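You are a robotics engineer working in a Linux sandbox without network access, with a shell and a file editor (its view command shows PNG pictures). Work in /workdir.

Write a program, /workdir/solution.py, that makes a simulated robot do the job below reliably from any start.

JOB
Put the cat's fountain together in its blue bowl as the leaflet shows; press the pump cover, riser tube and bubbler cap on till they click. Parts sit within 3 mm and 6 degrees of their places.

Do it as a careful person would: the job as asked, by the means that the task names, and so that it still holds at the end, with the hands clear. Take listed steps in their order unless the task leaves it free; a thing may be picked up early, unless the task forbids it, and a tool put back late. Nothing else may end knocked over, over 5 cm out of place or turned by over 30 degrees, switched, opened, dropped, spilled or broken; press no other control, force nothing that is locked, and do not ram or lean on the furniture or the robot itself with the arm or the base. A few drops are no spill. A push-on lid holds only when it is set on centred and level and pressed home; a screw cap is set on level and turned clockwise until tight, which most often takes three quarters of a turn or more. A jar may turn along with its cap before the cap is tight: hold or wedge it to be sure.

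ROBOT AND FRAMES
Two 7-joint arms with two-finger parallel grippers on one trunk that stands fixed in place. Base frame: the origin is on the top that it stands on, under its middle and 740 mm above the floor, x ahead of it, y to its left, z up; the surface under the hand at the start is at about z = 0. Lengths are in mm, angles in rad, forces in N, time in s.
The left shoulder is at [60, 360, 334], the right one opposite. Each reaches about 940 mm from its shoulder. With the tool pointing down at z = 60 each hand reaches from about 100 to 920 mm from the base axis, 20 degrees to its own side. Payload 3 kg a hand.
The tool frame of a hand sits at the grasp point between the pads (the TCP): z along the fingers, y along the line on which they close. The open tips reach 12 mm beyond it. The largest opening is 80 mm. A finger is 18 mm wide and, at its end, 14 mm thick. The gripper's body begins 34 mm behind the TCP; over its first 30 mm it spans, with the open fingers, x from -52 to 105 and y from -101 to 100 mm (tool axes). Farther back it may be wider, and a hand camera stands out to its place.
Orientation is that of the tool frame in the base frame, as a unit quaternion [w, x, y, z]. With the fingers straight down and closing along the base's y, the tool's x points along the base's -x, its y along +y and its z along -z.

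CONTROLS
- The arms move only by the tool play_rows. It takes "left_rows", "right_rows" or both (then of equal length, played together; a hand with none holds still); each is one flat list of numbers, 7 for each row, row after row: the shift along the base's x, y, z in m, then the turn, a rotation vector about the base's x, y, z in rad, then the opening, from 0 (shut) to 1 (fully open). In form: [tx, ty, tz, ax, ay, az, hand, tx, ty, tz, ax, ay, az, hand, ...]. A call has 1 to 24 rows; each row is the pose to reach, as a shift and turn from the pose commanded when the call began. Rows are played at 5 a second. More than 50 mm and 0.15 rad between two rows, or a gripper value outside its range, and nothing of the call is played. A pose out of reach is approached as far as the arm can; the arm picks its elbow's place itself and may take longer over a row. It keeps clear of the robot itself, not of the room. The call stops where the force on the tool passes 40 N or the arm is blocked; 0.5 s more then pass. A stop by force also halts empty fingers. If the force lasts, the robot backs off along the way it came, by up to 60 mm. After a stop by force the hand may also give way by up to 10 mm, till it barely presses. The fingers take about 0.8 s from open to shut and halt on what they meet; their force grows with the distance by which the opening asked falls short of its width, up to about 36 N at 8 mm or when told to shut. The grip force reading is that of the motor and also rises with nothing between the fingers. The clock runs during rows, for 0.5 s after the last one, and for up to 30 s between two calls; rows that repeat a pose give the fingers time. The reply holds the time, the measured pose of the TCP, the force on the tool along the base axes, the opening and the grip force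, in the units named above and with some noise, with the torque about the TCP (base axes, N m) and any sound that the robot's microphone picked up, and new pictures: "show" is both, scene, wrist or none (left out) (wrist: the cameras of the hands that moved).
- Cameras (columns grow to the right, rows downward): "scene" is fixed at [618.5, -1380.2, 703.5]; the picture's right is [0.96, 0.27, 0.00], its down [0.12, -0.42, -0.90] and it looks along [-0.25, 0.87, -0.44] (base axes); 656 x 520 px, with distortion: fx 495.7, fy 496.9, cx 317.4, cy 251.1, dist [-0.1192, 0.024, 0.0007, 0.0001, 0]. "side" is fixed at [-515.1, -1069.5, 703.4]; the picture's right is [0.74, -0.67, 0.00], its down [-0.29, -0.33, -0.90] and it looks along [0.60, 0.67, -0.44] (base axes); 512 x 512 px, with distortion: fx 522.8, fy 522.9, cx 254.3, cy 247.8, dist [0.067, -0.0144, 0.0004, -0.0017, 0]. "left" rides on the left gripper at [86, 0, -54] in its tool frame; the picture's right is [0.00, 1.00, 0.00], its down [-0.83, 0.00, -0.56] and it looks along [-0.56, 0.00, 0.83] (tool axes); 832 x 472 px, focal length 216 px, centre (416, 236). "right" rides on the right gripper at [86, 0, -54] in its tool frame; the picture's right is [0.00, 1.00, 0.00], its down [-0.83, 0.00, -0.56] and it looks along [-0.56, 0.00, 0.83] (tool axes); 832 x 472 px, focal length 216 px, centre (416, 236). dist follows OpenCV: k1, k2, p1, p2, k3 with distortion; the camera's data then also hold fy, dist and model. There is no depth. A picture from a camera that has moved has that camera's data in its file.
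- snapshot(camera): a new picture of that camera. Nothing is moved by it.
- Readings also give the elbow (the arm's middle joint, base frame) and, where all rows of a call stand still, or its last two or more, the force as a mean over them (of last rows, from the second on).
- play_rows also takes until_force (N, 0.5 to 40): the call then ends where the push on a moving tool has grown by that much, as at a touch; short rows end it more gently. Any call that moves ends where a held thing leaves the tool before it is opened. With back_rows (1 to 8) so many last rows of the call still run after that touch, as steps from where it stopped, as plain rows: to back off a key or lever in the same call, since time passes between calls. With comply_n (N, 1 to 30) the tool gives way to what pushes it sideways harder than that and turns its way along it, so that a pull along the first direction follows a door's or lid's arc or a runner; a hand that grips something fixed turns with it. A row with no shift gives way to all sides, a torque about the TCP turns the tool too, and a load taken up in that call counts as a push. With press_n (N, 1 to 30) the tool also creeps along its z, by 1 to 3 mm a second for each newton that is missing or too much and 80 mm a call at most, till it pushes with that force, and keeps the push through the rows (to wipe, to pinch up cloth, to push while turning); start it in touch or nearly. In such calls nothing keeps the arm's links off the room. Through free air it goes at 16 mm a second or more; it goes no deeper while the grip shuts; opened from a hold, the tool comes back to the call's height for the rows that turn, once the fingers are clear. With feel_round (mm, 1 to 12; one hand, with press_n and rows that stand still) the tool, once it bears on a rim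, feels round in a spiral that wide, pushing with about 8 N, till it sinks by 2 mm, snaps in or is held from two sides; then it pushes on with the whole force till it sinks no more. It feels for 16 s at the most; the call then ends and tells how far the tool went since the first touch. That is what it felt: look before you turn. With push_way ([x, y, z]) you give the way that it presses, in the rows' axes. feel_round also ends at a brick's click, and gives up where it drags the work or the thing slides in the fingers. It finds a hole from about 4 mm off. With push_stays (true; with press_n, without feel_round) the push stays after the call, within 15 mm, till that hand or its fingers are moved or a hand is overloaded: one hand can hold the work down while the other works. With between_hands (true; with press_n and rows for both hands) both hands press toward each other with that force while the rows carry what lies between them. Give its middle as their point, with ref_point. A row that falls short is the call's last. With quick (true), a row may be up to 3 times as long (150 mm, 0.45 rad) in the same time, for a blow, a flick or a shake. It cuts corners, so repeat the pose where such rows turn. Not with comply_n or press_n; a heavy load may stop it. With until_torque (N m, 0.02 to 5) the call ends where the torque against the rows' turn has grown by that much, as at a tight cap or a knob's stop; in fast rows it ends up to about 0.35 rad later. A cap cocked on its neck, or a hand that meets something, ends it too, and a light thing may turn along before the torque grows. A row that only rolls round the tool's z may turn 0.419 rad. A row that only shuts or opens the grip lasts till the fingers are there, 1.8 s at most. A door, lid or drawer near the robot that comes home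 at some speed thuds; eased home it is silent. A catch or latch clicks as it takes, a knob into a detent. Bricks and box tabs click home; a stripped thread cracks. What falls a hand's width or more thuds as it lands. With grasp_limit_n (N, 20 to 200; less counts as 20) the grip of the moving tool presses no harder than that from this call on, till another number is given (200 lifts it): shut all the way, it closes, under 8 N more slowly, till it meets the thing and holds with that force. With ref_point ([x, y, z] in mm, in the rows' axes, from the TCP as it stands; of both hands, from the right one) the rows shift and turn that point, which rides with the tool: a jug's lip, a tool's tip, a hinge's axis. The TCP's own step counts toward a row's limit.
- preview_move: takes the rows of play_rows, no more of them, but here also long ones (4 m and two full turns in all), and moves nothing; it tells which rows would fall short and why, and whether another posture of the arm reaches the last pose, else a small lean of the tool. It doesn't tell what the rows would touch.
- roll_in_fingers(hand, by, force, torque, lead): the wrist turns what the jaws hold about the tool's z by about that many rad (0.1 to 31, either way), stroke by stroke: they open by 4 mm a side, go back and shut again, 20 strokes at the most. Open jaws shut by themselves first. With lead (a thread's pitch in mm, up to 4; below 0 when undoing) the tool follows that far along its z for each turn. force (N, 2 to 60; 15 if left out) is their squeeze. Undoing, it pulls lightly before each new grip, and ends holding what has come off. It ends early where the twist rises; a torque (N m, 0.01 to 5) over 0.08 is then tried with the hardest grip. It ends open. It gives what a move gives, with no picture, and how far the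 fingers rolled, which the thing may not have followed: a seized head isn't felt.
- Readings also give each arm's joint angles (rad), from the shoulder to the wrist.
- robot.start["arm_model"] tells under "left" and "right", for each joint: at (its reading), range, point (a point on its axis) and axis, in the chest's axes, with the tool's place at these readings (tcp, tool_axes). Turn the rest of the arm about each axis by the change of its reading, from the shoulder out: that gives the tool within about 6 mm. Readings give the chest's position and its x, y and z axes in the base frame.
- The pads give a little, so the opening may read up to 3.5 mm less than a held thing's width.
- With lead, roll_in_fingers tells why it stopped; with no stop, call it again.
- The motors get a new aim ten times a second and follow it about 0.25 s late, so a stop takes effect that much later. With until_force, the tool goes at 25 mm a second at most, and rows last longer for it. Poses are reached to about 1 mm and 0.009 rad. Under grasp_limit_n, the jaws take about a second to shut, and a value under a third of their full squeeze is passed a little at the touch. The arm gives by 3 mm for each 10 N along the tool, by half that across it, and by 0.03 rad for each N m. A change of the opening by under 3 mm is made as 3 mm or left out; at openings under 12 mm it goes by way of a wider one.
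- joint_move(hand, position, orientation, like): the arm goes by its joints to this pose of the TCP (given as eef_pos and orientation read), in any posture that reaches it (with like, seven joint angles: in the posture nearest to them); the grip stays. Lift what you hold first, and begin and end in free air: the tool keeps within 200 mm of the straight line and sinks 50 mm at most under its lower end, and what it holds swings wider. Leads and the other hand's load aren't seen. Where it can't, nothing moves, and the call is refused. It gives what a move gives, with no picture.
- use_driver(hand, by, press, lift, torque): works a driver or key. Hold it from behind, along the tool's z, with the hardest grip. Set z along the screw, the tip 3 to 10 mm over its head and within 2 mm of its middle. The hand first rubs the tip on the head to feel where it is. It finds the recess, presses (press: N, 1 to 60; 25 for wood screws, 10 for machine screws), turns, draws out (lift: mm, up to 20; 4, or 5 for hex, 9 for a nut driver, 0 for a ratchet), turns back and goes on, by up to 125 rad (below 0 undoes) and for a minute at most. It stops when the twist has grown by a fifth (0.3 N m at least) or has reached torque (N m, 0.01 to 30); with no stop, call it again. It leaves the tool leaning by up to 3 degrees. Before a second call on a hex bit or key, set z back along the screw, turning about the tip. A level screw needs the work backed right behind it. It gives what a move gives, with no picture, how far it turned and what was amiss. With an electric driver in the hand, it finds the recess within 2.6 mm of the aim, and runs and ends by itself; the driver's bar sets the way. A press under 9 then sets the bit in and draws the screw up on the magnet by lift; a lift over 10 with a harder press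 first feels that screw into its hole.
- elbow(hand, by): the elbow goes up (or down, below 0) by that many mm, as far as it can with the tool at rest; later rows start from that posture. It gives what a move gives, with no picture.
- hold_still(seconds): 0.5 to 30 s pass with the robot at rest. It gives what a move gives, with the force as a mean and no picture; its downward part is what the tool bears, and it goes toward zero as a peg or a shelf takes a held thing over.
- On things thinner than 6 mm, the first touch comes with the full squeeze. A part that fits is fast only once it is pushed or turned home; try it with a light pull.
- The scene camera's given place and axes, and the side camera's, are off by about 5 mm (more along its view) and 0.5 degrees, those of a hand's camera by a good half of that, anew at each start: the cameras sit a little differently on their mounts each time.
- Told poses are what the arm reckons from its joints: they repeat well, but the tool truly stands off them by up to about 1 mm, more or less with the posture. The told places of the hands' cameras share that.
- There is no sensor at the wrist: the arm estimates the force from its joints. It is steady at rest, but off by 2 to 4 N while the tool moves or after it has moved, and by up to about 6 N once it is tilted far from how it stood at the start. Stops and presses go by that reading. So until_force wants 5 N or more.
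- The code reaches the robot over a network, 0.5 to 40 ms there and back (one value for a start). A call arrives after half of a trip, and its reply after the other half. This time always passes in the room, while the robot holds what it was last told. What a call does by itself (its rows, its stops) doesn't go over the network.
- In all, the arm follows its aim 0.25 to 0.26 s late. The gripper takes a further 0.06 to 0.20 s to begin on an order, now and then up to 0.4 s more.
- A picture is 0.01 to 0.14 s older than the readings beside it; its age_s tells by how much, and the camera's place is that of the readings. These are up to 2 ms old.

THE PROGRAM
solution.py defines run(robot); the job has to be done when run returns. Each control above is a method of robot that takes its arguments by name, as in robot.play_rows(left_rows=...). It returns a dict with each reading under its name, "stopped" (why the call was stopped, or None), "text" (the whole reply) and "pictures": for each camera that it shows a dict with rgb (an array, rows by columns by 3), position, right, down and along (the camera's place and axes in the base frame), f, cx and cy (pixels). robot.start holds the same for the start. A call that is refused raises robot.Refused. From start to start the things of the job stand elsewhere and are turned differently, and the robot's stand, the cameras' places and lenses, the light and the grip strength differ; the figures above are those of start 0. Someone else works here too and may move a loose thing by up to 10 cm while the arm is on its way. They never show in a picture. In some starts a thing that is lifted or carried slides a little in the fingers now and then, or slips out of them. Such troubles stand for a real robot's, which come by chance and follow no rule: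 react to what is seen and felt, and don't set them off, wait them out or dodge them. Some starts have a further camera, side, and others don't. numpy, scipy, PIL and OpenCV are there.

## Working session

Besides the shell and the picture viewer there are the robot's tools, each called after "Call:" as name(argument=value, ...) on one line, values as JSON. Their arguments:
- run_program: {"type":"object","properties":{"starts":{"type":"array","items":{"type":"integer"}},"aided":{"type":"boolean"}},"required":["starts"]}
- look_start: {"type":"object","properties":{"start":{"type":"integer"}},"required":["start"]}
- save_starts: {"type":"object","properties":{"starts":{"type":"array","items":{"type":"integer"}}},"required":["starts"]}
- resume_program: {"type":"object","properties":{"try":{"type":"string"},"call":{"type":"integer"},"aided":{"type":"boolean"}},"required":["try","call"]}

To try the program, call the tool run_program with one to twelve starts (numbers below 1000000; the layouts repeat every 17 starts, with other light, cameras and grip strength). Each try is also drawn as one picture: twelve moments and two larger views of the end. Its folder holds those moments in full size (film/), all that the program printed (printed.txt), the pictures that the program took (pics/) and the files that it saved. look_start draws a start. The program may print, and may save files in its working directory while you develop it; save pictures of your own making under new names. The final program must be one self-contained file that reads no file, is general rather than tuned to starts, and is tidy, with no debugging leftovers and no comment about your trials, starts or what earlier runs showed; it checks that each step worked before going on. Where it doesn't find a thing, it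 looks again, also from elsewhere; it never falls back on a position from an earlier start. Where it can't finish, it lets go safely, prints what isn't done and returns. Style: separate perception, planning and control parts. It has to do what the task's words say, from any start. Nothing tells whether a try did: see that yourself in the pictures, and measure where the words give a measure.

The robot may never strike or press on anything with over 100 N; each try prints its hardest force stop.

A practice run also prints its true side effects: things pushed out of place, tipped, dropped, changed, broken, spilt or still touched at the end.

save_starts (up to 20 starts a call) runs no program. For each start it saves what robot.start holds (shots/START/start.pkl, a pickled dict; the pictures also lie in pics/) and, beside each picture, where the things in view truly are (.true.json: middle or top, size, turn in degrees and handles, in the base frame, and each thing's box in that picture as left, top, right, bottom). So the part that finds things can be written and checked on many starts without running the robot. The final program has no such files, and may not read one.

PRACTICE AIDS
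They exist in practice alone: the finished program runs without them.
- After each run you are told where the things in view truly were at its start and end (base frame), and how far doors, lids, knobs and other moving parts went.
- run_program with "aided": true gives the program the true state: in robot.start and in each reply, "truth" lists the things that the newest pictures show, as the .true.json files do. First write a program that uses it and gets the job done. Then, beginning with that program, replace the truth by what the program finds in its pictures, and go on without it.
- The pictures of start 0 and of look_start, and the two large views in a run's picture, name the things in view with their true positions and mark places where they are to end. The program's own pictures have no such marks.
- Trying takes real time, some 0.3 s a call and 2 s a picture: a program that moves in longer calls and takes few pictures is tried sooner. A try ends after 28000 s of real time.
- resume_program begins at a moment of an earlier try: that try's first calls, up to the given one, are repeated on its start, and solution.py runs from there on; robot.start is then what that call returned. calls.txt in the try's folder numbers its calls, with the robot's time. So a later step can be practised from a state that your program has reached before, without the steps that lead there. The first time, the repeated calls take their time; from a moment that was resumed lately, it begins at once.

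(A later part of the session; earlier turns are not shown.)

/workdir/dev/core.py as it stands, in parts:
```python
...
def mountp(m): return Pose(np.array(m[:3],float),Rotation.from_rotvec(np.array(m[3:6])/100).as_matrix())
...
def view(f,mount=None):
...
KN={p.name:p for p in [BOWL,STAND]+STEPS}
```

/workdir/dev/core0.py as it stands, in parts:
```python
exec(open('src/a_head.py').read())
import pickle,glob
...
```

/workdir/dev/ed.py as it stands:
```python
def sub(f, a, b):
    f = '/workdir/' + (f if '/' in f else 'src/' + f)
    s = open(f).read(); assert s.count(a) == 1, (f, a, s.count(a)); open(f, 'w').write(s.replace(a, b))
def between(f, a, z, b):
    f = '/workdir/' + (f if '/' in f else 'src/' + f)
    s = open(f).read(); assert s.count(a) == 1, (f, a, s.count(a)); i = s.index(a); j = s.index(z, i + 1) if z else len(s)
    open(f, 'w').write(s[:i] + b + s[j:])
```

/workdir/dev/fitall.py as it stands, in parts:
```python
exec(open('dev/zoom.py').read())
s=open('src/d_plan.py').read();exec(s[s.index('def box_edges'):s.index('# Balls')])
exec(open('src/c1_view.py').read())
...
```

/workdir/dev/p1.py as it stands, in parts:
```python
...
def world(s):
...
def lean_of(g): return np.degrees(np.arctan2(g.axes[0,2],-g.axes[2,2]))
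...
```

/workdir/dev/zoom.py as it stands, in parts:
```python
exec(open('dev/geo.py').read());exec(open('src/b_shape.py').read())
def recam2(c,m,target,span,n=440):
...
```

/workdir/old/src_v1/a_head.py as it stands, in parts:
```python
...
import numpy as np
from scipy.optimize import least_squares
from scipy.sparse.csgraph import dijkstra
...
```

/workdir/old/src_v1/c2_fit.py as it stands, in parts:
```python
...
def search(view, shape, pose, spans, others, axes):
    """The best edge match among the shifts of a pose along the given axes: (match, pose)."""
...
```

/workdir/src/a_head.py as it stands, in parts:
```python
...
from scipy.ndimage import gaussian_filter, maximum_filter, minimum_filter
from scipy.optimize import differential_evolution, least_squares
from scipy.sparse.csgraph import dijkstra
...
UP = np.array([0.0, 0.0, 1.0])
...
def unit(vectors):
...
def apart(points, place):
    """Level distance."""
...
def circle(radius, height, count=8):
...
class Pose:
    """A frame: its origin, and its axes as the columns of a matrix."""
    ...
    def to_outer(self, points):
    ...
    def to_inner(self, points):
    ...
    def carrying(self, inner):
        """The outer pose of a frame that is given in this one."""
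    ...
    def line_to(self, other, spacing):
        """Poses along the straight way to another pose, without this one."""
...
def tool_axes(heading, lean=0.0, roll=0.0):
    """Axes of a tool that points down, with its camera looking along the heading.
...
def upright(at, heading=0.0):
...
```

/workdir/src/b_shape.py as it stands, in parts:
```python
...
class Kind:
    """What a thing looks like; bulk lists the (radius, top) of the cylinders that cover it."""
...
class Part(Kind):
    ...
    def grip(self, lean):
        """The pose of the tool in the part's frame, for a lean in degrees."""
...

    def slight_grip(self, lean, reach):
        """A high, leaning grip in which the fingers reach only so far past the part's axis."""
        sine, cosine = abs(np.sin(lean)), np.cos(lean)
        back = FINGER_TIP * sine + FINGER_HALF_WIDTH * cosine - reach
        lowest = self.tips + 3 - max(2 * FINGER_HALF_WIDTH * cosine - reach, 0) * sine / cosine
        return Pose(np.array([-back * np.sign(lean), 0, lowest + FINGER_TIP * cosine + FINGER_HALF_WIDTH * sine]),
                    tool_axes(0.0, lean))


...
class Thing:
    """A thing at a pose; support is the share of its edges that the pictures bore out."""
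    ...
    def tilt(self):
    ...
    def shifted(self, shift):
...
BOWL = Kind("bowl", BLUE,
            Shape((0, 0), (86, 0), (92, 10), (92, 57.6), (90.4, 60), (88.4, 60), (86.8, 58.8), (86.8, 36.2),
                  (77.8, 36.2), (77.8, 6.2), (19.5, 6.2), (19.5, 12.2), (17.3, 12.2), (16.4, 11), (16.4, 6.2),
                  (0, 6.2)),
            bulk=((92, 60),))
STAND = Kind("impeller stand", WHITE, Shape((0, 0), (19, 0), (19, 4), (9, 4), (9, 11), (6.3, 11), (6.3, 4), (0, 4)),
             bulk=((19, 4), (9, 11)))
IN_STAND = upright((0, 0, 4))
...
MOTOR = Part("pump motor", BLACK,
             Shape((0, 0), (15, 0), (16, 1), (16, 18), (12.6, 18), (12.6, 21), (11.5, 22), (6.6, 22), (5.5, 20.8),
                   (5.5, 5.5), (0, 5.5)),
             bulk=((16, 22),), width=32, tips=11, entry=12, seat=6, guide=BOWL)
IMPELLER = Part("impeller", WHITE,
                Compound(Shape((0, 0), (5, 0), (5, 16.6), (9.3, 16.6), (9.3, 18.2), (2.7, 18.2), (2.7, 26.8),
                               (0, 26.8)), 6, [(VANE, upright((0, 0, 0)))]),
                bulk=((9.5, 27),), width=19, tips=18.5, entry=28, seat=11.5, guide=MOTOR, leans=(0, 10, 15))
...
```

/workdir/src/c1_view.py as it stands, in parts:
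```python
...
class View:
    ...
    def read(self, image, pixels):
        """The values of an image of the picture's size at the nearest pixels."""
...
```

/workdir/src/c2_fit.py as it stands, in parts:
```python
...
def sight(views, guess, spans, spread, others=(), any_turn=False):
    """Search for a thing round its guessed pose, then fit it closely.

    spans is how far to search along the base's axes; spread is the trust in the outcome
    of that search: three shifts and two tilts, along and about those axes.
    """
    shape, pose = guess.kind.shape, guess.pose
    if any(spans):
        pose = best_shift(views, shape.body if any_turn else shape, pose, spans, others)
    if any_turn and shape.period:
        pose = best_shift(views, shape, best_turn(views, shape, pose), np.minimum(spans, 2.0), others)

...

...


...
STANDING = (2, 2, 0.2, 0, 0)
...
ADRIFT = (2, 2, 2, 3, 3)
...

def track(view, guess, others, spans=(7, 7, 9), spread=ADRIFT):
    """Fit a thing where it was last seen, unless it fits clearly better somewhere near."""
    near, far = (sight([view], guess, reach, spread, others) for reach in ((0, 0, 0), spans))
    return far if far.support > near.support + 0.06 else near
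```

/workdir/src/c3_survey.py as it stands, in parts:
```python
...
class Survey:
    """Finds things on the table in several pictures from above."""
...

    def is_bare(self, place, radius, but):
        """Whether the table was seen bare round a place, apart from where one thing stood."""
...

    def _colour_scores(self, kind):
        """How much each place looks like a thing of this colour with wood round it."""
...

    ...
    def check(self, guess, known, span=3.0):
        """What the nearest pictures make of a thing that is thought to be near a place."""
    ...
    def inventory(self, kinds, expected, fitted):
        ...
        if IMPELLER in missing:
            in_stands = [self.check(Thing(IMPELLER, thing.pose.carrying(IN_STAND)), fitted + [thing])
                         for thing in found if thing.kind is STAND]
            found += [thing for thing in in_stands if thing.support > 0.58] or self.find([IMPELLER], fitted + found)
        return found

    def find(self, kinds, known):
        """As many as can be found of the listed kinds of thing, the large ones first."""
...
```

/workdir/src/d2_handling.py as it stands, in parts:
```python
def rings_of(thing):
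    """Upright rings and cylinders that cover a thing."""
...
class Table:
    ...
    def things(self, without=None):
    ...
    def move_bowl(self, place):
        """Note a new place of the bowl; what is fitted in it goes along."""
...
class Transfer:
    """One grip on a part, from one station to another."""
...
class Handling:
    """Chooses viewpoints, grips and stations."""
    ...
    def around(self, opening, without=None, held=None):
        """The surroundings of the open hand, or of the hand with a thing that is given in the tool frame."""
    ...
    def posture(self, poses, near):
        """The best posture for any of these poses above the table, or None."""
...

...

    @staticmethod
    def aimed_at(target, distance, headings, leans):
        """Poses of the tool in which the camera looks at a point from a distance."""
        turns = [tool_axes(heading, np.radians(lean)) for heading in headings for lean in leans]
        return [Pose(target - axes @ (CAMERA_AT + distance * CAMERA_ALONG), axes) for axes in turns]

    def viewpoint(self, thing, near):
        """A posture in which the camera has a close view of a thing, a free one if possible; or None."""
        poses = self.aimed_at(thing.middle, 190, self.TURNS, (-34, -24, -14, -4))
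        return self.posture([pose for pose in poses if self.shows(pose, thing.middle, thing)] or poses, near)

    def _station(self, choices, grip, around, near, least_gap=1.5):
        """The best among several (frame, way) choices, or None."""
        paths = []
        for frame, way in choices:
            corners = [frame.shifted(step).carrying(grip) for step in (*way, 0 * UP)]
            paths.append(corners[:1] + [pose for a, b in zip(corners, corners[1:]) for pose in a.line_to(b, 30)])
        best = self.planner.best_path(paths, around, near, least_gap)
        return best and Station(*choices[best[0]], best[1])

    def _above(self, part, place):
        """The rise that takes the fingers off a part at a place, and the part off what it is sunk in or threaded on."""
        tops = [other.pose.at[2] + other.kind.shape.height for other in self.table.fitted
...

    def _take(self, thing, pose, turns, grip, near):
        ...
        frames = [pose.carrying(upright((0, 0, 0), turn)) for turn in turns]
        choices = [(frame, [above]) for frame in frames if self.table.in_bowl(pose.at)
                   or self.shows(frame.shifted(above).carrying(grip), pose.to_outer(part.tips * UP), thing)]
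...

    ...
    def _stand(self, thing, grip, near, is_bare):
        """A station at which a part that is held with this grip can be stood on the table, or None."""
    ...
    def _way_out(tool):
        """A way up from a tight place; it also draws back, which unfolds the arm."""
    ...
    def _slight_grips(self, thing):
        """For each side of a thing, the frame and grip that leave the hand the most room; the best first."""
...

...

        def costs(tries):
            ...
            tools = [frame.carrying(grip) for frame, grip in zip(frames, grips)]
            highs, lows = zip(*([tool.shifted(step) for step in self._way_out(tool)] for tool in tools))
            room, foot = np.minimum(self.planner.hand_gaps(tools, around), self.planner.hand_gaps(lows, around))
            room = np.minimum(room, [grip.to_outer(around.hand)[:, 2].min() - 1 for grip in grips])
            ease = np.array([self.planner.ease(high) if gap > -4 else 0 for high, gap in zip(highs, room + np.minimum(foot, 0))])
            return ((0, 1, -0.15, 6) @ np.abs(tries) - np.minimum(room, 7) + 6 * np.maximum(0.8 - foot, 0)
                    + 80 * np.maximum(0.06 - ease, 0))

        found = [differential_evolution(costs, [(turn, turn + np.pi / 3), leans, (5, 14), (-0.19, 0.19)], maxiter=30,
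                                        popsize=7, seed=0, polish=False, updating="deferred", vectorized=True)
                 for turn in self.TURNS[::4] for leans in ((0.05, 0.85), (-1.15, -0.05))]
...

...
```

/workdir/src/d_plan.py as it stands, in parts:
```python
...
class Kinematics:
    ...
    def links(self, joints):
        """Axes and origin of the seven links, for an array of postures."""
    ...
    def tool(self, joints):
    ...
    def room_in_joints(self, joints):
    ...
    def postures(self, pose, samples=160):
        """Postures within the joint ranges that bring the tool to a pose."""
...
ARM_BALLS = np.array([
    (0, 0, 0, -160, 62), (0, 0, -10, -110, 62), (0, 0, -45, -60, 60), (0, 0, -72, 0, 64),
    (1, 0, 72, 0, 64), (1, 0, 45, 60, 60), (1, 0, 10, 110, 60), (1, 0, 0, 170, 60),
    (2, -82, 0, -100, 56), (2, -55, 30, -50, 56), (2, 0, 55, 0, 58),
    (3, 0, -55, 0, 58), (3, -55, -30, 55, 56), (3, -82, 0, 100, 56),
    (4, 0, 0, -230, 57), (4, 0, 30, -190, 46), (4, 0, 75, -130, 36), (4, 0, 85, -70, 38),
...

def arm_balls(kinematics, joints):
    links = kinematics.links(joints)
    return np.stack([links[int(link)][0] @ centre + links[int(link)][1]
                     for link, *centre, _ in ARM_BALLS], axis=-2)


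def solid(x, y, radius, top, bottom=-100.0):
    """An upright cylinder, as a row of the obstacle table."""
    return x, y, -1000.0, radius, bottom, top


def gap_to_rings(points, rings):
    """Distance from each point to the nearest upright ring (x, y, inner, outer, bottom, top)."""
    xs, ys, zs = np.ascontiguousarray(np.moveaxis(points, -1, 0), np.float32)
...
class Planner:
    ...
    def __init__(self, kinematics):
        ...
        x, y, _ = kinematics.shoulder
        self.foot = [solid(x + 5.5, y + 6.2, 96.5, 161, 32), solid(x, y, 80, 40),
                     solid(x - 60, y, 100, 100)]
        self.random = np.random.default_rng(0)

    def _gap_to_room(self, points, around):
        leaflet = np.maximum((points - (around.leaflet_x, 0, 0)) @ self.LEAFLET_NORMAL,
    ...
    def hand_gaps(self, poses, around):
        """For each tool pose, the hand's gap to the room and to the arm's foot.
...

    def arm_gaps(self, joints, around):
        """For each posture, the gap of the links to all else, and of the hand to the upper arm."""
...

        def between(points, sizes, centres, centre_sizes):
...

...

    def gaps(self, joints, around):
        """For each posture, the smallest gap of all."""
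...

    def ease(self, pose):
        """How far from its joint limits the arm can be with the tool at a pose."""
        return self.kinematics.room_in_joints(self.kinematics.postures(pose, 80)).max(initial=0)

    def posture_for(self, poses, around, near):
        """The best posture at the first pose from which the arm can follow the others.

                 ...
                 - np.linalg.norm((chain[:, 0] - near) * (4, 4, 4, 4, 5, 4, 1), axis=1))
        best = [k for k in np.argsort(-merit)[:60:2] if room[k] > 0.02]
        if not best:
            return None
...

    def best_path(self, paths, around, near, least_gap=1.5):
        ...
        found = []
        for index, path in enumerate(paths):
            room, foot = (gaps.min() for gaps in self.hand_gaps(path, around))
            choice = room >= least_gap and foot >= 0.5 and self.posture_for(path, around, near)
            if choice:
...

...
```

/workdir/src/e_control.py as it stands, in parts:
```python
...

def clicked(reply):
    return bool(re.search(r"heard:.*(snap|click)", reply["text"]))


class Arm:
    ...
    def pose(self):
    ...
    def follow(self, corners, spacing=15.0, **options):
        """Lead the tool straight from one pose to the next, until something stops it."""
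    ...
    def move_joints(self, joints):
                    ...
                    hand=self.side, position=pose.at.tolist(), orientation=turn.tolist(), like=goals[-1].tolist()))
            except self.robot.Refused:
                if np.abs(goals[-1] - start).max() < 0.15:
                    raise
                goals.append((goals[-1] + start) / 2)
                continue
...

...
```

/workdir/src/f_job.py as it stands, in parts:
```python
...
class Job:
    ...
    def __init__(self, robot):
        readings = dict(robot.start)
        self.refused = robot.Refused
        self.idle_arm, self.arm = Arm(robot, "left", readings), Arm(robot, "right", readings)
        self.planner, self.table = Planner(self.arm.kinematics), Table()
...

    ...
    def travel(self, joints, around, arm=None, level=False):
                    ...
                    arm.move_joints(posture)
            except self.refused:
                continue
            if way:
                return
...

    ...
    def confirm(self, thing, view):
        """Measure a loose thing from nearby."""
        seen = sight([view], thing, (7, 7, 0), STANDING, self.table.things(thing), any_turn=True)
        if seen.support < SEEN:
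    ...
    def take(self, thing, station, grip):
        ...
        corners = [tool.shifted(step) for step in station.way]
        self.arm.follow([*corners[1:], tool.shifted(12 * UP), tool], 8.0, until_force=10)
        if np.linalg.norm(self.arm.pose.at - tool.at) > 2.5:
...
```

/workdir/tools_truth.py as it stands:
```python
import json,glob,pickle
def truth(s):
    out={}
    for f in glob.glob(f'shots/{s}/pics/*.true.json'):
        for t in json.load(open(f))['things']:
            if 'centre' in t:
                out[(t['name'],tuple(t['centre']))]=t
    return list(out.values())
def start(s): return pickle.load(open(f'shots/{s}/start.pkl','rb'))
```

View /workdir/pics/a.png

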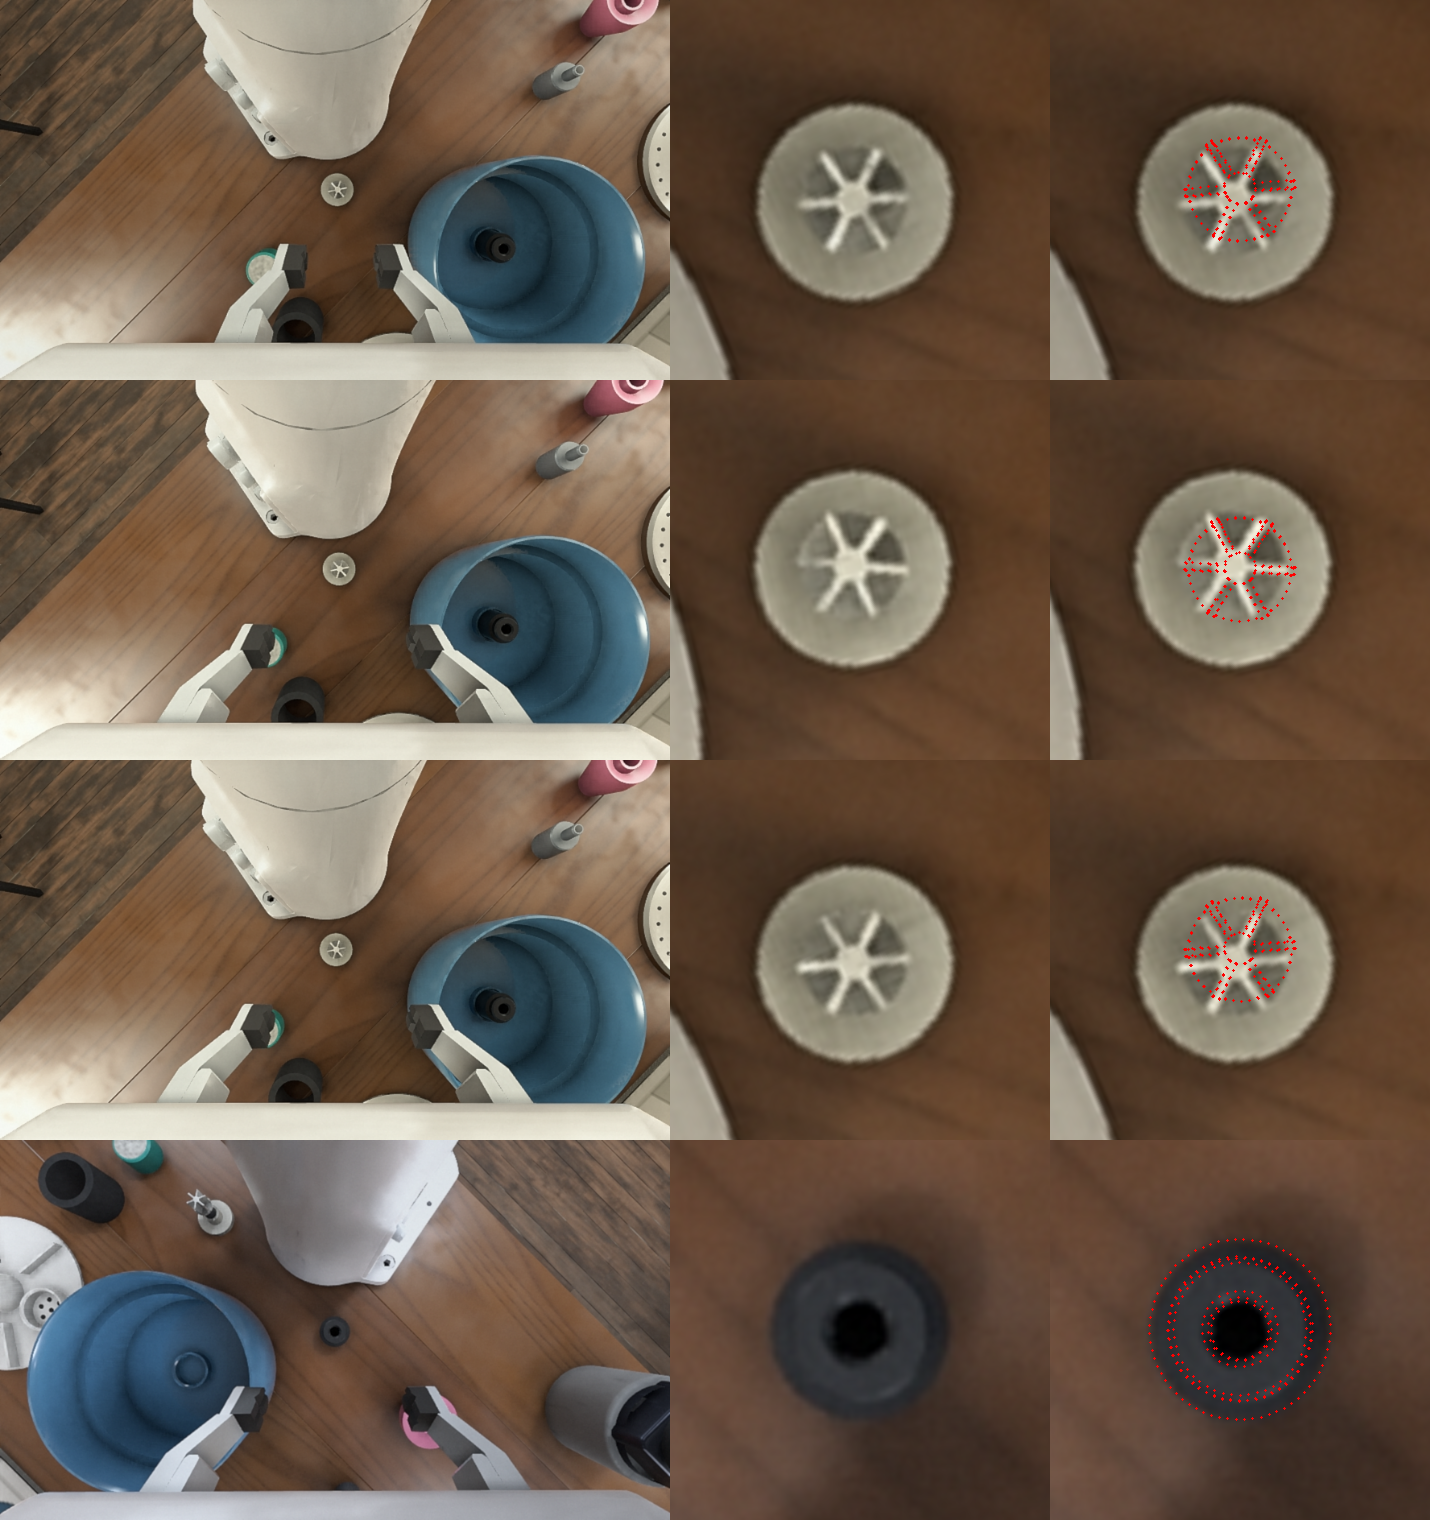

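```bash
cd /workdir && cat > dev/q3.py <<'EOF'
exec(open('dev/p1.py').read().split("if __name__")[0])
tb,P,H,K=world(3)
ok=[];bad=[]
for f in glob.glob('runs/02[0-9]*/log.txt')+glob.glob('runs/019*/log.txt'):
    L=open(f).read().split('\n')
    for i,l in enumerate(L):
        if m:=re.search(r'joint_move r .* q (\[[^]]*\])',l): ok.append(eval(m[1]))
        if (m:=re.search(r'REFUSED.*\[([^]]*)\]',l)) and 'route' in L[i+1]: bad.append(list(map(float,m[1].split())))
ok=np.unique(np.round(ok,2),axis=0);bad=np.unique(np.round(bad,2),axis=0);print(len(ok),len(bad))
def pair(q):
    b=arm_balls(K,q);r=ARM_BALLS[:,4];A=np.where(ARM_BALLS[:,0]>=4)[0][1:];B=np.where(ARM_BALLS[:,0]<=1)[0]
    d=np.linalg.norm(b[A][:,None]-b[B],axis=-1)-r[A][:,None]-r[B];return d,A,B
for n,Q in (('ok',ok),('bad',bad)):
    R=[(pair(q)[0][1:].min(),q) for q in Q];R.sort(key=lambda x:x[0] if n=='ok' else -x[0])
    for g,q in R[:14]+R[-2:]:
        d,A,B=pair(q);d=d[1:];i,j=np.unravel_index(d.argmin(),d.shape);print(n,round(g,1),q,ARM_BALLS[A[1+i]],ARM_BALLS[B[j]])
EOF
python3 dev/q3.py
```

```text
758 56
ok -0.0 [ 0.11 -1.19 -1.38  2.97 -0.94  1.54 -2.4 ] [  4.   0.  85. -70.  38.] [  0.   0. -72.   0.  64.]
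ok 0.2 [ 0.15 -1.18 -1.44  2.99 -0.84  1.54 -2.3 ] [  4.   0.  85. -70.  38.] [  0.   0. -72.   0.  64.]
ok 2.2 [ 0.01 -1.14 -1.49  2.94 -0.94  1.62 -2.39] [  4.   0.  85. -70.  38.] [  0.   0. -72.   0.  64.]
ok 3.2 [-0.05 -1.31 -1.27  2.98 -0.95  1.69 -2.12] [  4.   0.  85. -70.  38.] [  0.   0. -72.   0.  64.]
ok 11.5 [ 0.05 -1.19 -1.28  2.96 -0.9   1.53 -2.39] [  4.   0.  85. -70.  38.] [  0.   0. -72.   0.  64.]
ok 12.1 [-0.07 -1.13 -1.44  2.92 -0.91  1.64 -2.37] [  4.   0.  85. -70.  38.] [  0.   0. -72.   0.  64.]
ok 14.0 [-0.75  0.62  1.73  2.95 -0.81  1.01 -2.12] [  4.   0.  85. -70.  38.] [ 1.  0. 72.  0. 64.]
ok 14.0 [-1.41  0.78  1.58  2.93 -0.79  1.39  0.53] [  4.   0.  85. -70.  38.] [ 1.  0. 72.  0. 64.]
ok 15.2 [-1.37  0.78  1.59  2.93 -0.78  1.35  0.58] [  4.   0.  85. -70.  38.] [ 1.  0. 72.  0. 64.]
ok 15.4 [-1.83  0.78  1.75  2.98 -0.72  1.21 -2.35] [  4.   0.  85. -70.  38.] [ 1.  0. 72.  0. 64.]
ok 16.3 [-1.4   0.77  1.57  2.92 -0.79  1.39  0.52] [  4.   0.  85. -70.  38.] [ 1.  0. 72.  0. 64.]
ok 16.7 [-1.4   0.78  1.58  2.92 -0.79  1.39  0.53] [  4.   0.  85. -70.  38.] [ 1.  0. 72.  0. 64.]
ok 16.7 [-0.87  1.18  1.48  2.82 -1.17  1.42 -1.9 ] [  4.   0.  85. -70.  38.] [ 1.  0. 72.  0. 64.]
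ok 17.3 [-0.81  0.81  1.61  2.91 -0.83  1.33 -2.13] [  4.   0.  85. -70.  38.] [ 1.  0. 72.  0. 64.]
ok 326.9 [ 2.76 -0.84 -1.87  1.96  1.27  0.79  0.32] [   4.    0.   75. -130.   36.] [  1.   0.   0. 170.  60.]
ok 335.5 [ 0.49 -0.49  0.16  1.82  2.06 -0.08  0.12] [  5. -88.   0. -30.  52.] [  1.   0.   0. 170.  60.]
bad 19.0 [-0.85  0.7   1.46  2.89 -0.82  1.04 -1.99] [  4.   0.  85. -70.  38.] [ 1.  0. 72.  0. 64.]
bad 16.8 [-0.87  0.78  1.43  2.89 -0.84  1.06 -1.93] [  4.   0.  85. -70.  38.] [ 1.  0. 72.  0. 64.]
bad 16.7 [-1.04  1.    1.56  2.88 -0.92  1.32 -1.78] [  4.   0.  85. -70.  38.] [ 1.  0. 72.  0. 64.]
bad 16.7 [-0.79  0.64  1.55  2.91 -0.81  1.04 -1.8 ] [  4.   0.  85. -70.  38.] [ 1.  0. 72.  0. 64.]
bad 16.4 [-0.83  0.74  1.52  2.88 -0.91  1.39 -1.48] [  4.   0.  85. -70.  38.] [ 1.  0. 72.  0. 64.]
bad 14.9 [-1.17  1.07  1.54  2.89 -0.9   1.51 -2.08] [  4.   0.  85. -70.  38.] [ 1.  0. 72.  0. 64.]
bad 14.6 [-0.89  0.84  1.47  2.89 -0.88  1.1  -1.87] [  4.   0.  85. -70.  38.] [ 1.  0. 72.  0. 64.]
bad 14.2 [-0.92  0.84  1.41  2.89 -0.87  1.06 -1.94] [  4.   0.  85. -70.  38.] [ 1.  0. 72.  0. 64.]
bad 13.9 [-0.88  1.25  1.47  2.82 -1.23  1.47 -1.97] [  4.   0.  85. -70.  38.] [ 1.  0. 72.  0. 64.]
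bad 13.7 [-1.27  1.05  1.6   2.86 -1.06  1.53 -2.01] [  4.   0.  85. -70.  38.] [ 1.  0. 72.  0. 64.]
bad 12.8 [-1.41  0.8   1.57  2.93 -0.8   1.4   0.54] [  4.   0.  85. -70.  38.] [ 1.  0. 72.  0. 64.]
bad 12.0 [-1.41  0.8   1.57  2.93 -0.81  1.4   0.54] [  4.   0.  85. -70.  38.] [ 1.  0. 72.  0. 64.]
bad 11.0 [-0.86  0.76  1.51  2.89 -0.94  1.35 -1.47] [  4.   0.  85. -70.  38.] [ 1.  0. 72.  0. 64.]
bad 10.8 [-1.25  1.16  1.58  2.89 -0.97  1.44 -2.03] [  4.   0.  85. -70.  38.] [ 1.  0. 72.  0. 64.]
bad -15.8 [ 0.18 -1.23 -1.55  2.99 -0.97  1.6  -2.36] [  4.   0.  85. -70.  38.] [  0.   0. -72.   0.  64.]
bad -17.0 [ 0.18 -1.26 -1.56  2.99 -0.98  1.62 -2.35] [  4.   0.  85. -70.  38.] [  0.   0. -72.   0.  64.]
```

```bash
cd /workdir && python3 - <<'EOF'
exec(open('dev/ed.py').read())
between('d_plan.py', 'def arm_balls(', 'def solid(', '''def arm_balls(kinematics, joints):
    """The centres of the balls, for an array of postures."""
    return np.concatenate([ARM_BALLS[ARM_BALLS[:, 0] == link, 1:4] @ axes.swapaxes(-1, -2) + at[..., None, :]
                           for link, (axes, at) in enumerate(kinematics.links(joints))], axis=-2)


def gap_between(centres, radii, other_centres, other_radii):
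    """For each posture, the smallest gap between two sets of balls."""
    spans = np.linalg.norm(centres[:, :, None] - other_centres[..., None, :, :], axis=-1)
    return (spans - other_radii - np.reshape(radii, (-1, 1))).min(axis=(1, 2))


''')
between('d_plan.py', '    def arm_gaps(', '    def gaps(', '''    @staticmethod
    def _shoulder_gaps(balls):
        """For each posture, the gap that the wrist leaves to the shoulder, beyond what the robot insists on."""
        link, radii = ARM_BALLS[:, 0], ARM_BALLS[:, 4] + np.where(ARM_BALLS[:, 0] == 4, 20, 10)
        return gap_between(balls[:, link >= 4], radii[link >= 4], balls[:, link <= 1], ARM_BALLS[link <= 1, 4])

    def arm_gaps(self, joints, around):
        """For each posture, the gap of the links to all else, and of the hand to the upper arm."""
        balls, radii = arm_balls(self.kinematics, joints), ARM_BALLS[:, 4]
        outer, root = ARM_BALLS[:, 0] >= 2, ARM_BALLS[:, 0] <= 1
        axes, at = self.kinematics.links(joints)[-1]
        hand = around.hand[::4] @ axes.transpose(0, 2, 1) + at[:, None]
        return np.min([
            (self._gap_to_room(balls[:, outer], around) - radii[outer]).min(1),
            (gap_to_rings(balls[:, outer], self.foot) - radii[outer]).min(1),
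            self._shoulder_gaps(balls),
            gap_between(hand, 10, balls[:, root], radii[root]),
            gap_between(balls[:, outer], radii[outer], around.other_arm, 110.0),
            *(200 * (np.abs(joints - refused)[:, 1:6].max(1) - 0.15) for refused in self.refused),
        ], axis=0)

''')
sub('d_plan.py', '''        self.random = np.random.default_rng(0)
''', '''        self.random = np.random.default_rng(0)
        self.refused = []
''')
sub('d_plan.py', '''        return self.kinematics.room_in_joints(self.kinematics.postures(pose, 80)).max(initial=0)
''', '''        options = self.kinematics.postures(pose, 80)
        gaps = self._shoulder_gaps(arm_balls(self.kinematics, options))
        return np.minimum(self.kinematics.room_in_joints(options), gaps / 100).max(initial=0)
''')
sub('d_plan.py', '''        best = [k for k in np.argsort(-merit)[:60:2] if room[k] > 0.02]
''', '''        free = self._shoulder_gaps(arm_balls(self.kinematics, chain.reshape(-1, 7))).reshape(chain.shape[:2]) > 0
        best = [k for k in np.argsort(-merit) if room[k] > 0.02 and free[k].all()][:60:2]
''')
sub('d_plan.py', "self.posture_for(path, around, near)", "self.posture_for(path[:-1:4] + path[-1:], around, near)")
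sub('d2_handling.py', 'a.line_to(b, 30)]', 'a.line_to(b, 7)]')
sub('d2_handling.py', 'choices = [(frame, [above]) for frame in frames if self.table', 'choices = [(frame, [above, 12 * UP]) for frame in frames if self.table')
sub('f_job.py', "self.arm.follow([*corners[1:], tool.shifted(12 * UP), tool], 8.0, until_force=10)", "self.arm.follow([*corners[1:], tool], 8.0, until_force=10)")
between('d2_handling.py', '''            highs, lows = zip(''', '''            return ((0, 1''', '''            highs, lows = zip(*([tool.shifted(step) for step in self._way_out(tool)] for tool in tools))
            ways = [tool.shifted(share * (low.at - tool.at)) for share in (0, 0.5, 1) for tool, low in zip(tools, lows)]
            room, foot = np.reshape(self.planner.hand_gaps(ways, around), (2, 3, -1)).min(1)
            room = np.minimum(room, [grip.to_outer(around.hand)[:, 2].min() - 1 for grip in grips])
            hopeful = room + np.minimum(foot, 0) > -4
            ease = np.array([self.planner.ease(high) if hope else 0 for high, hope in zip(highs, hopeful)])
''')
sub('d2_handling.py', 'popsize=7, seed=0, polish=False, updating="deferred", vectorized=True)', 'popsize=7, seed=self.planner.random, polish=False, updating="deferred",\n                                        vectorized=True)')
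sub('d2_handling.py', '6 * np.maximum(0.8 - foot, 0)', '6 * np.maximum(1 - foot, 0)')
sub('f_job.py', '''            except self.refused:
                continue
''', '''            except Blocked as blocked:
                planner.refused.append(blocked.joints)
                continue
''')
sub('f_job.py', "        self.refused = robot.Refused\n", "")
sub('e_control.py', '''            except self.robot.Refused:
                if np.abs(goals[-1] - start).max() < 0.15:
                    raise
''', '''            except self.robot.Refused as refusal:
                if np.abs(goals[-1] - start).max() < 0.15:
                    raise Blocked(goals[-1]) from refusal
''')
sub('e_control.py', '''def clicked(reply):''', '''class Blocked(Exception):
    """The robot will not go to a posture."""

    def __init__(self, joints):
        super().__init__()
        self.joints = joints


def clicked(reply):''')
# impeller in its stand
sub('c2_fit.py', '''def track(view, guess, others, spans=(7, 7, 9), spread=ADRIFT):
    """Fit a thing where it was last seen, unless it fits clearly better somewhere near."""
    near, far = (sight([view], guess, reach, spread, others) for reach in ((0, 0, 0), spans))
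''', '''def track(view, guess, others, spans=(7, 7, 9), spread=ADRIFT, any_turn=False):
    """Fit a thing where it was last seen, unless it fits clearly better somewhere near."""
    near, far = (sight([view], guess, reach, spread, others, any_turn) for reach in ((0, 0, 0), spans))
''')
sub('c2_fit.py', "np.minimum(spans, 2.0), others)", "(2, 2, 0), others)")
sub('f_job.py', "seen = sight([view], thing, (7, 7, 0), STANDING, self.table.things(thing), any_turn=True)", "seen = track(view, thing, self.table.things(thing), (7, 7, 0), STANDING, any_turn=True)")
sub('c3_survey.py', '''            in_stands = [self.check(Thing(IMPELLER, thing.pose.carrying(IN_STAND)), fitted + [thing])
                         for thing in found if thing.kind is STAND]''', '''            in_stands = [self.check(Thing(IMPELLER, thing.pose.carrying(IN_STAND)), fitted + [thing], 0)
                         for thing in found if thing.kind is STAND]''')
sub('d2_handling.py', "self.TURNS, (-34, -24, -14, -4))", "self.TURNS, (-24, -14, -4))")
EOF
cat > dev/g13.py <<'EOF'
exec(open('dev/core.py').read())
for d in sorted(glob.glob('runs/020_start*')+glob.glob('runs/019_start*')+glob.glob('runs/016_start0')):
    fs=sorted(glob.glob(d+'/s*look_from*.png'));ms=[view(f).d['mount'] for f in fs[9:12]]+[view(f).d['mount'] for f in sorted(glob.glob(d+'/s*fetch*.png'))[:1]]
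    m=mountp(ms[-1]);V=[view(f,m) for f in fs[:5]];S=Survey(V,np.array([60,-360,0]))
    tr=[t['centre'] for v in V for t in v.d['truth'] if t['name']=='impeller' and 'size' in t][0]
    st=S.check(Thing(STAND,upright((tr[0]+2,tr[1]-2,0))),[],9)
    im=S.check(Thing(IMPELLER,st.pose.carrying(IN_STAND)),[st],0);print(d,tr,st.pose.at,round(st.support,2),im.pose.at,round(im.support,2),end=' ')
    if d=='runs/020_start4':
        for f in ('s044','s060','s103'):
            v=view(glob.glob(d+'/'+f+'*.png')[0]);t=track(v,im,[st],(7,7,0),STANDING,True);print(t.pose.at,round(t.support,2),end='')
    if d in('runs/016_start0','runs/019_start0','runs/019_start6','runs/020_start9'):
        V=[view(f,m) for f in (fs[-5:] if '016' in d else sorted(glob.glob(d+'/s*look_from_disc*.png'))[:5])]
        if len(V)==5: print('EMPTY',Survey(V,np.array([60,-360,0])).check(Thing(IMPELLER,st.pose.carrying(IN_STAND)),[st],0).support,end='')
    print()
EOF
python3 dev/g13.py & (python3 dev/p1.py 1 3 4 7 14 16 9 15| cut -c1-300); wait
```

```text
runs/016_start0 [137.0, -472.0, 18.0] [ 137.48 -472.61   -0.  ] 0.75 [ 136.81 -472.35    4.  ] 0.78 EMPTY 0.4351472556591034
runs/019_start0 [137.0, -472.0, 18.0] [ 137.52 -472.84   -0.  ] 0.72 [ 137.09 -472.41    4.  ] 0.8 EMPTY 0.34587447345256805
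runs/019_start3 [147.0, -453.0, 18.0] [ 147.1  -450.76   -0.  ] 0.72 [ 146.96 -450.68    4.  ] 0.67 
runs/019_start6 [167.0, -494.0, 18.0] [ 168.42 -493.52    0.  ] 0.7 [ 168.36 -493.36    4.  ] 0.71 
runs/020_start1 [144.0, -457.0, 18.0] [ 144.16 -456.64    0.  ] 0.79 [ 143.65 -455.85    4.  ] 0.8 
runs/020_start14 [152.0, -415.0, 18.0] [ 150.2  -414.84    0.  ] 0.69 [ 149.97 -415.37    4.  ] 0.52 
runs/020_start16 [152.0, -414.0, 18.0] [ 153.17 -416.     -0.  ] 0.77 [ 153.38 -414.55    4.  ] 0.75 
runs/020_start3 [147.0, -453.0, 18.0] [ 146.96 -450.86   -0.  ] 0.73 [ 147.27 -451.18    4.  ] 0.68 
runs/020_start4 [143.0, -429.0, 18.0] [ 145.02 -431.28   -0.  ] 0.76 [ 144.98 -429.71    4.  ] 0.77 [ 142.67 -429.61    4.01] 0.87[ 142.67 -429.94    4.01] 0.84[ 142.63 -429.71    4.01] 0.87
runs/020_start9 [134.0, -442.0, 18.0] [ 133.32 -442.29   -0.  ] 0.78 [ 133.16 -441.96    4.  ] 0.77 
1 14 ['moto R110 NO-DRAW', 'impe stage l-46 roll0 back0 gaps[9.9 1. ] d45 5s NOVIEW']
3 15 ['moto stage l-58 roll10 back5 gaps[3.7 4.8] d70 4s NOVIEW', 'impe stage l-48 roll0 back0 gaps[15.9  1.6] d45 5s NOVIEW']
4 10 ['impe R107 NO-DRAW']
7 20 ['moto stage l11 roll0 back3 gaps[13.2  2.1] d25 6s ', 'impe stage l18 roll0 back1 gaps[7.8 1.2] d45 6s NOVIEW']
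14 16 ['moto stage l-41 roll8 back2 gaps[6.6 1.1] d45 6s NOVIEW', 'impe R105 NO-DRAW']
16 12 ['moto R110 NO-DRAW', 'impe R105 NO-DRAW']
9 17 ['impe stage l-56 roll0 back3 gaps[7.2 1.1] d45 5s NOVIEW', 'cove stage l-39 roll0 back0 gaps[7.9 1.1] d25 5s ']
15 13 ['impe stage l15 roll2 back4 gaps[7.2 1.2] d45 6s ']
```

```bash
cd /workdir && python3 - <<'EOF'
exec(open('dev/ed.py').read())
sub('d2_handling.py', "self.TURNS, (-24, -14, -4))", "self.TURNS, (-44, -34, -24, -14))")
sub('c3_survey.py', 'if thing.support > 0.58] or', 'if thing.support > self.FOUND] or')
EOF
cat > dev/p6.py <<'EOF'
exec(open('dev/p1.py').read().split("if __name__")[0])
near=np.array([0,0,0,2.8,2.7,-.3,0])
for a in sys.argv[1:]:
    s,k=a.split(',');p=dict(m=MOTOR,i=IMPELLER)[k]
    for sh in (30,45,65,90):
        tb,P,H,K=world(int(s));th=tb.find(p)
        if p is IMPELLER: tb.loose.remove(tb.find(MOTOR))
        tb.move_bowl(tb.fitted[0].pose.at+(sh,0,0));r=None
        for fr,g in H._slight_grips(th):
            ar=H.around(p.opening,th);st=H._station([(fr,H._way_out(fr.carrying(g)))],g,ar,near,0)
            if st: r=(round(lean_of(g)),round(tilt(fr)),round(abs(g.at[0])),np.ravel(P.hand_gaps([fr.carrying(g)],ar)).round(1),st.joints);break
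        print(a,sh,r,H.viewpoint(th,near) is not None,flush=True)
EOF
python3 dev/p6.py 1,m 16,m 3,m > /tmp/a.txt & python3 dev/p6.py 4,i 14,i 16,i > /tmp/b.txt; wait; cat /tmp/a.txt /tmp/b.txt
```

```text
1,m 30 None True
1,m 45 None True
1,m 65 None True
1,m 90 (-57, 0, 0, array([8.6, 1. ]), array([ 0.42,  0.09, -0.2 ,  2.87,  0.05,  1.18, -0.01])) True
16,m 30 (37, 11, 2, array([4., 1.]), array([-0.57, -0.8 ,  1.59,  3.01,  0.84,  1.24, -3.58])) True
16,m 45 (-55, 7, 3, array([7.4, 1.1]), array([ 0.21,  0.08,  0.21,  2.87, -0.01,  1.17,  0.17])) True
16,m 65 None True
16,m 90 None True
3,m 30 (37, 6, 6, array([1.8, 4. ]), array([-0.48, -0.67,  1.52,  3.  ,  0.87,  1.22, -3.47])) True
3,m 45 (-55, 0, 0, array([7.3, 1.6]), array([ 0.36,  0.08,  0.57,  2.87, -0.12,  1.16,  0.02])) True
3,m 65 (-54, 0, 0, array([11.6,  1.1]), array([ 0.33,  0.07,  0.57,  2.88, -0.09,  1.15,  0.02])) True
3,m 90 (-55, 0, 0, array([10.5,  3.5]), array([ 0.52,  0.08,  0.32,  2.86, -0.02,  1.16,  0.02])) True
4,i 30 (-56, 0, 6, array([7.3, 1.3]), array([-0.12,  0.04, -0.66,  2.89,  0.09,  1.2 , -0.01])) True
4,i 45 (-56, 0, 4, array([12.8,  1.1]), array([ 0.05,  0.03, -0.78,  2.89,  0.05,  1.21, -0.01])) True
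4,i 65 (-58, 1, 5, array([15.8,  1.1]), array([-0.18,  0.06, -0.53,  2.87,  0.05,  1.23, -0.01])) True
4,i 90 (-58, 1, 5, array([15.8,  1.1]), array([-0.18,  0.06, -0.53,  2.87,  0.05,  1.23, -0.01])) True
14,i 30 (-53, 11, 9, array([4.8, 1. ]), array([ 0.36,  0.04, -0.91,  2.9 ,  0.06,  1.16, -0.26])) True
14,i 45 (-56, 7, 7, array([7.6, 1. ]), array([-0.12,  0.04, -0.52,  2.89,  0.08,  1.19, -0.16])) True
14,i 65 (-56, 0, 6, array([10.5,  1.1]), array([-0.03,  0.04, -0.55,  2.89,  0.05,  1.19, -0.01])) True
14,i 90 (-56, 0, 7, array([12.7,  1.1]), array([-0.09,  0.04, -0.49,  2.89,  0.05,  1.2 , -0.01])) True
16,i 30 (-55, 11, 8, array([4.3, 1.1]), array([ 0.26,  0.07, -0.84,  2.89,  0.1 ,  1.18, -0.26])) True
16,i 45 (-56, 8, 7, array([7.1, 1.1]), array([ 0.29,  0.06, -0.9 ,  2.89,  0.1 ,  1.19, -0.19])) True
16,i 65 (-57, 0, 7, array([8.2, 1.1]), array([-0.3 ,  0.06, -0.27,  2.88,  0.04,  1.21, -0.01])) True
16,i 90 (-57, 0, 7, array([12.5,  1. ]), array([-0.26,  0.06, -0.31,  2.88,  0.05,  1.21, -0.01])) True
```

```bash
cd /workdir && python3 - <<'EOF'
exec(open('dev/ed.py').read())
between('d2_handling.py', '    @staticmethod\n    def _way_out', None, '''    def _slight_take(self, thing, near):
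        """A grip and a station for lifting a part out of a tight place, or None.

        The way out draws back as it rises, which unfolds the arm.
        """
        part, around = thing.kind, self.around(thing.kind.opening, thing)
        inward = thing.pose.to_inner(self.planner.foot_centre)
        frames = [thing.pose.carrying(upright((0, 0, 0), np.arctan2(inward[1], inward[0]) + turn)) for turn in self.TURNS]
        for grip in (part.slight_grip(lean, reach) for reach in (14, 10, 6.5) for lean in (-45, -55, -35, -62, 20)):
            backs = [-unit(frame.carrying(grip).axes[:, 2] * (1, 1, 0)) for frame in frames]
            choices = [(frame, [65 * UP + 20 * back, 25 * UP + 4 * back]) for frame, back in zip(frames, backs)]
            if station := self._station(choices, grip, around, near, least_gap=3.0):
                return grip, station
        return None

    def staging(self, thing, near, is_bare):
        """A transfer to a handy spot for a part that cannot be taken as it must be held, or None."""
        if not (found := self._slight_take(thing, near)):
            return None
        grip, take = found
        put = self._stand(thing, grip, take.joints, is_bare)
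        return put and Transfer(grip, take, put)

    def sliding(self, shift, near):
        """A station at which the hand, holding the bowl's rim, has slid it by a shift; or None."""
        bowl = self.table.find(BOWL)
        rings = [ring for thing in self.table.loose for ring in rings_of(thing)] + self.planner.foot[1:]
        track = np.linspace(bowl.pose.at, bowl.pose.at + shift, 8) + 2 * UP
        gaps = np.minimum(gap_to_rings(track, rings), self.table.leaflet_x - track[:, 0]) - BOWL.shape.radius
        if gaps.min() < min(gaps[0] - 1, 6):
            return None
        choices = [(upright(track[-1] * (1, 1, 0), turn), [30 * UP - shift, -shift]) for turn in self.TURNS]
        return self._station(choices, RIM_GRIP, self.around(RIM_OPENING, bowl), near, least_gap=3.0)

    def making_room(self, thing, near, is_bare):
        """The least shift of the bowl after which a part beside it can be lifted out, or None."""
        bowl = self.table.find(BOWL).pose.at
        for distance in (45, 70, 95):
            shifts = sorted(circle(distance, 0, 24), key=lambda shift: -apart(bowl + shift, thing.middle))[:10]
            free = (shift for shift in shifts if self.sliding(shift, near) and is_bare(bowl + shift, 95, thing))
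            for shift in islice(free, 2):
                table = replace(self.table)
                table.move_bowl(bowl + shift)
                if Handling(self.planner, table, self.other_arm)._slight_take(thing, near):
                    return shift
        return None
''')
between('b_shape.py', '    def slight_grip(', '        sine, cosine', '''    def slight_grip(self, lean, reach):
        """A high, leaning grip in which the fingers reach only so far past the part's axis."""
        lean = np.radians(lean)
''')
sub('b_shape.py', 'STAND = Kind(', '''RIM_GRIP = Pose(np.array([0.0, 89.4, 57.0]), tool_axes(0.0))
RIM_OPENING = 18.0
STAND = Kind(''')
sub('d_plan.py', '''        self.foot = [solid(x + 5.5, y + 6.2, 96.5, 161, 32), solid(x, y, 80, 40),
                     solid(x - 60, y, 100, 100)]
''', '''        self.foot_centre = np.array([x + 5.5, y + 6.2, 0])
        self.foot = [solid(*self.foot_centre[:2], 96.5, 161, 32), solid(x, y, 80, 40), solid(x - 60, y, 100, 100)]
''')
between('d_plan.py', '    def ease(', '    def posture_for(', '')
sub('d_plan.py', '''        for index, path in enumerate(paths):
            room''', '''        last_room, last_foot = self.hand_gaps([path[-1] for path in paths], around) if paths else (UP, UP)
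        for index, path in enumerate(paths):
            if last_room[index] < least_gap or last_foot[index] < 0.5:
                continue
            room''')
sub('a_head.py', 'from scipy.optimize import differential_evolution, least_squares', 'from scipy.optimize import least_squares')
between('c3_survey.py', '    def is_bare(', '    def _colour_scores', '''    def is_bare(self, place, radius, known):
        """Whether the table was seen bare round a place, apart from what the known things hid."""
        places = self.places[(apart(self.places, place) < radius) & ~self.bare]
        for thing in known:
            places = places[apart(places, thing.middle) > thing.kind.shape.radius + thing.kind.shape.height / 2]
        return len(places) * self.STEP ** 2 < 250

''')
EOF
grep -n "is_bare" src/*.py; cat > dev/b1.py <<'EOF'
exec(open('dev/core.py').read())
ims=[]
for d in sorted(glob.glob('runs/020_start*')):
    fs=sorted(glob.glob(d+'/s*look_from*.png'));vs=[view(f) for f in fs[9:30]];v0=[v for v in vs if len(v.d['things'])>5][0]
    m=mountp(v0.d['mount']);V=[view(f,m) for f in fs[:5]];S=Survey(V,np.array([60,-360,0]));T=[Thing(KN[n],mountp(p)) for n,p in v0.d['things']]
    im=np.dstack([S.bare*255]*3).astype(np.uint8)
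    for t in T: im[(apart(S.places,t.middle)<t.kind.shape.radius+t.kind.shape.height/2)&~S.bare]=(0,160,0)
    ims.append(cv2.resize(im[::-1,::-1],(560,360),interpolation=0))
put(ims,2)
EOF
python3 dev/b1.py
```

```text
src/c3_survey.py:39:    def is_bare(self, place, radius, known):
src/d2_handling.py:166:    def _handy_spots(self, thing, near, is_bare):
src/d2_handling.py:173:                        and is_bare(spot, part.shape.radius + 15, thing)
src/d2_handling.py:178:    def _stand(self, thing, grip, near, is_bare):
src/d2_handling.py:182:                    for spot in islice(self._handy_spots(thing, near, is_bare), 20))
src/d2_handling.py:200:    def staging(self, thing, near, is_bare):
src/d2_handling.py:205:        put = self._stand(thing, grip, take.joints, is_bare)
src/d2_handling.py:219:    def making_room(self, thing, near, is_bare):
src/d2_handling.py:224:            free = (shift for shift in shifts if self.sliding(shift, near) and is_bare(bowl + shift, 95, thing))
src/f_job.py:250:        transfer = self.handling.staging(thing, self.arm.joints, self.survey.is_bare)
```

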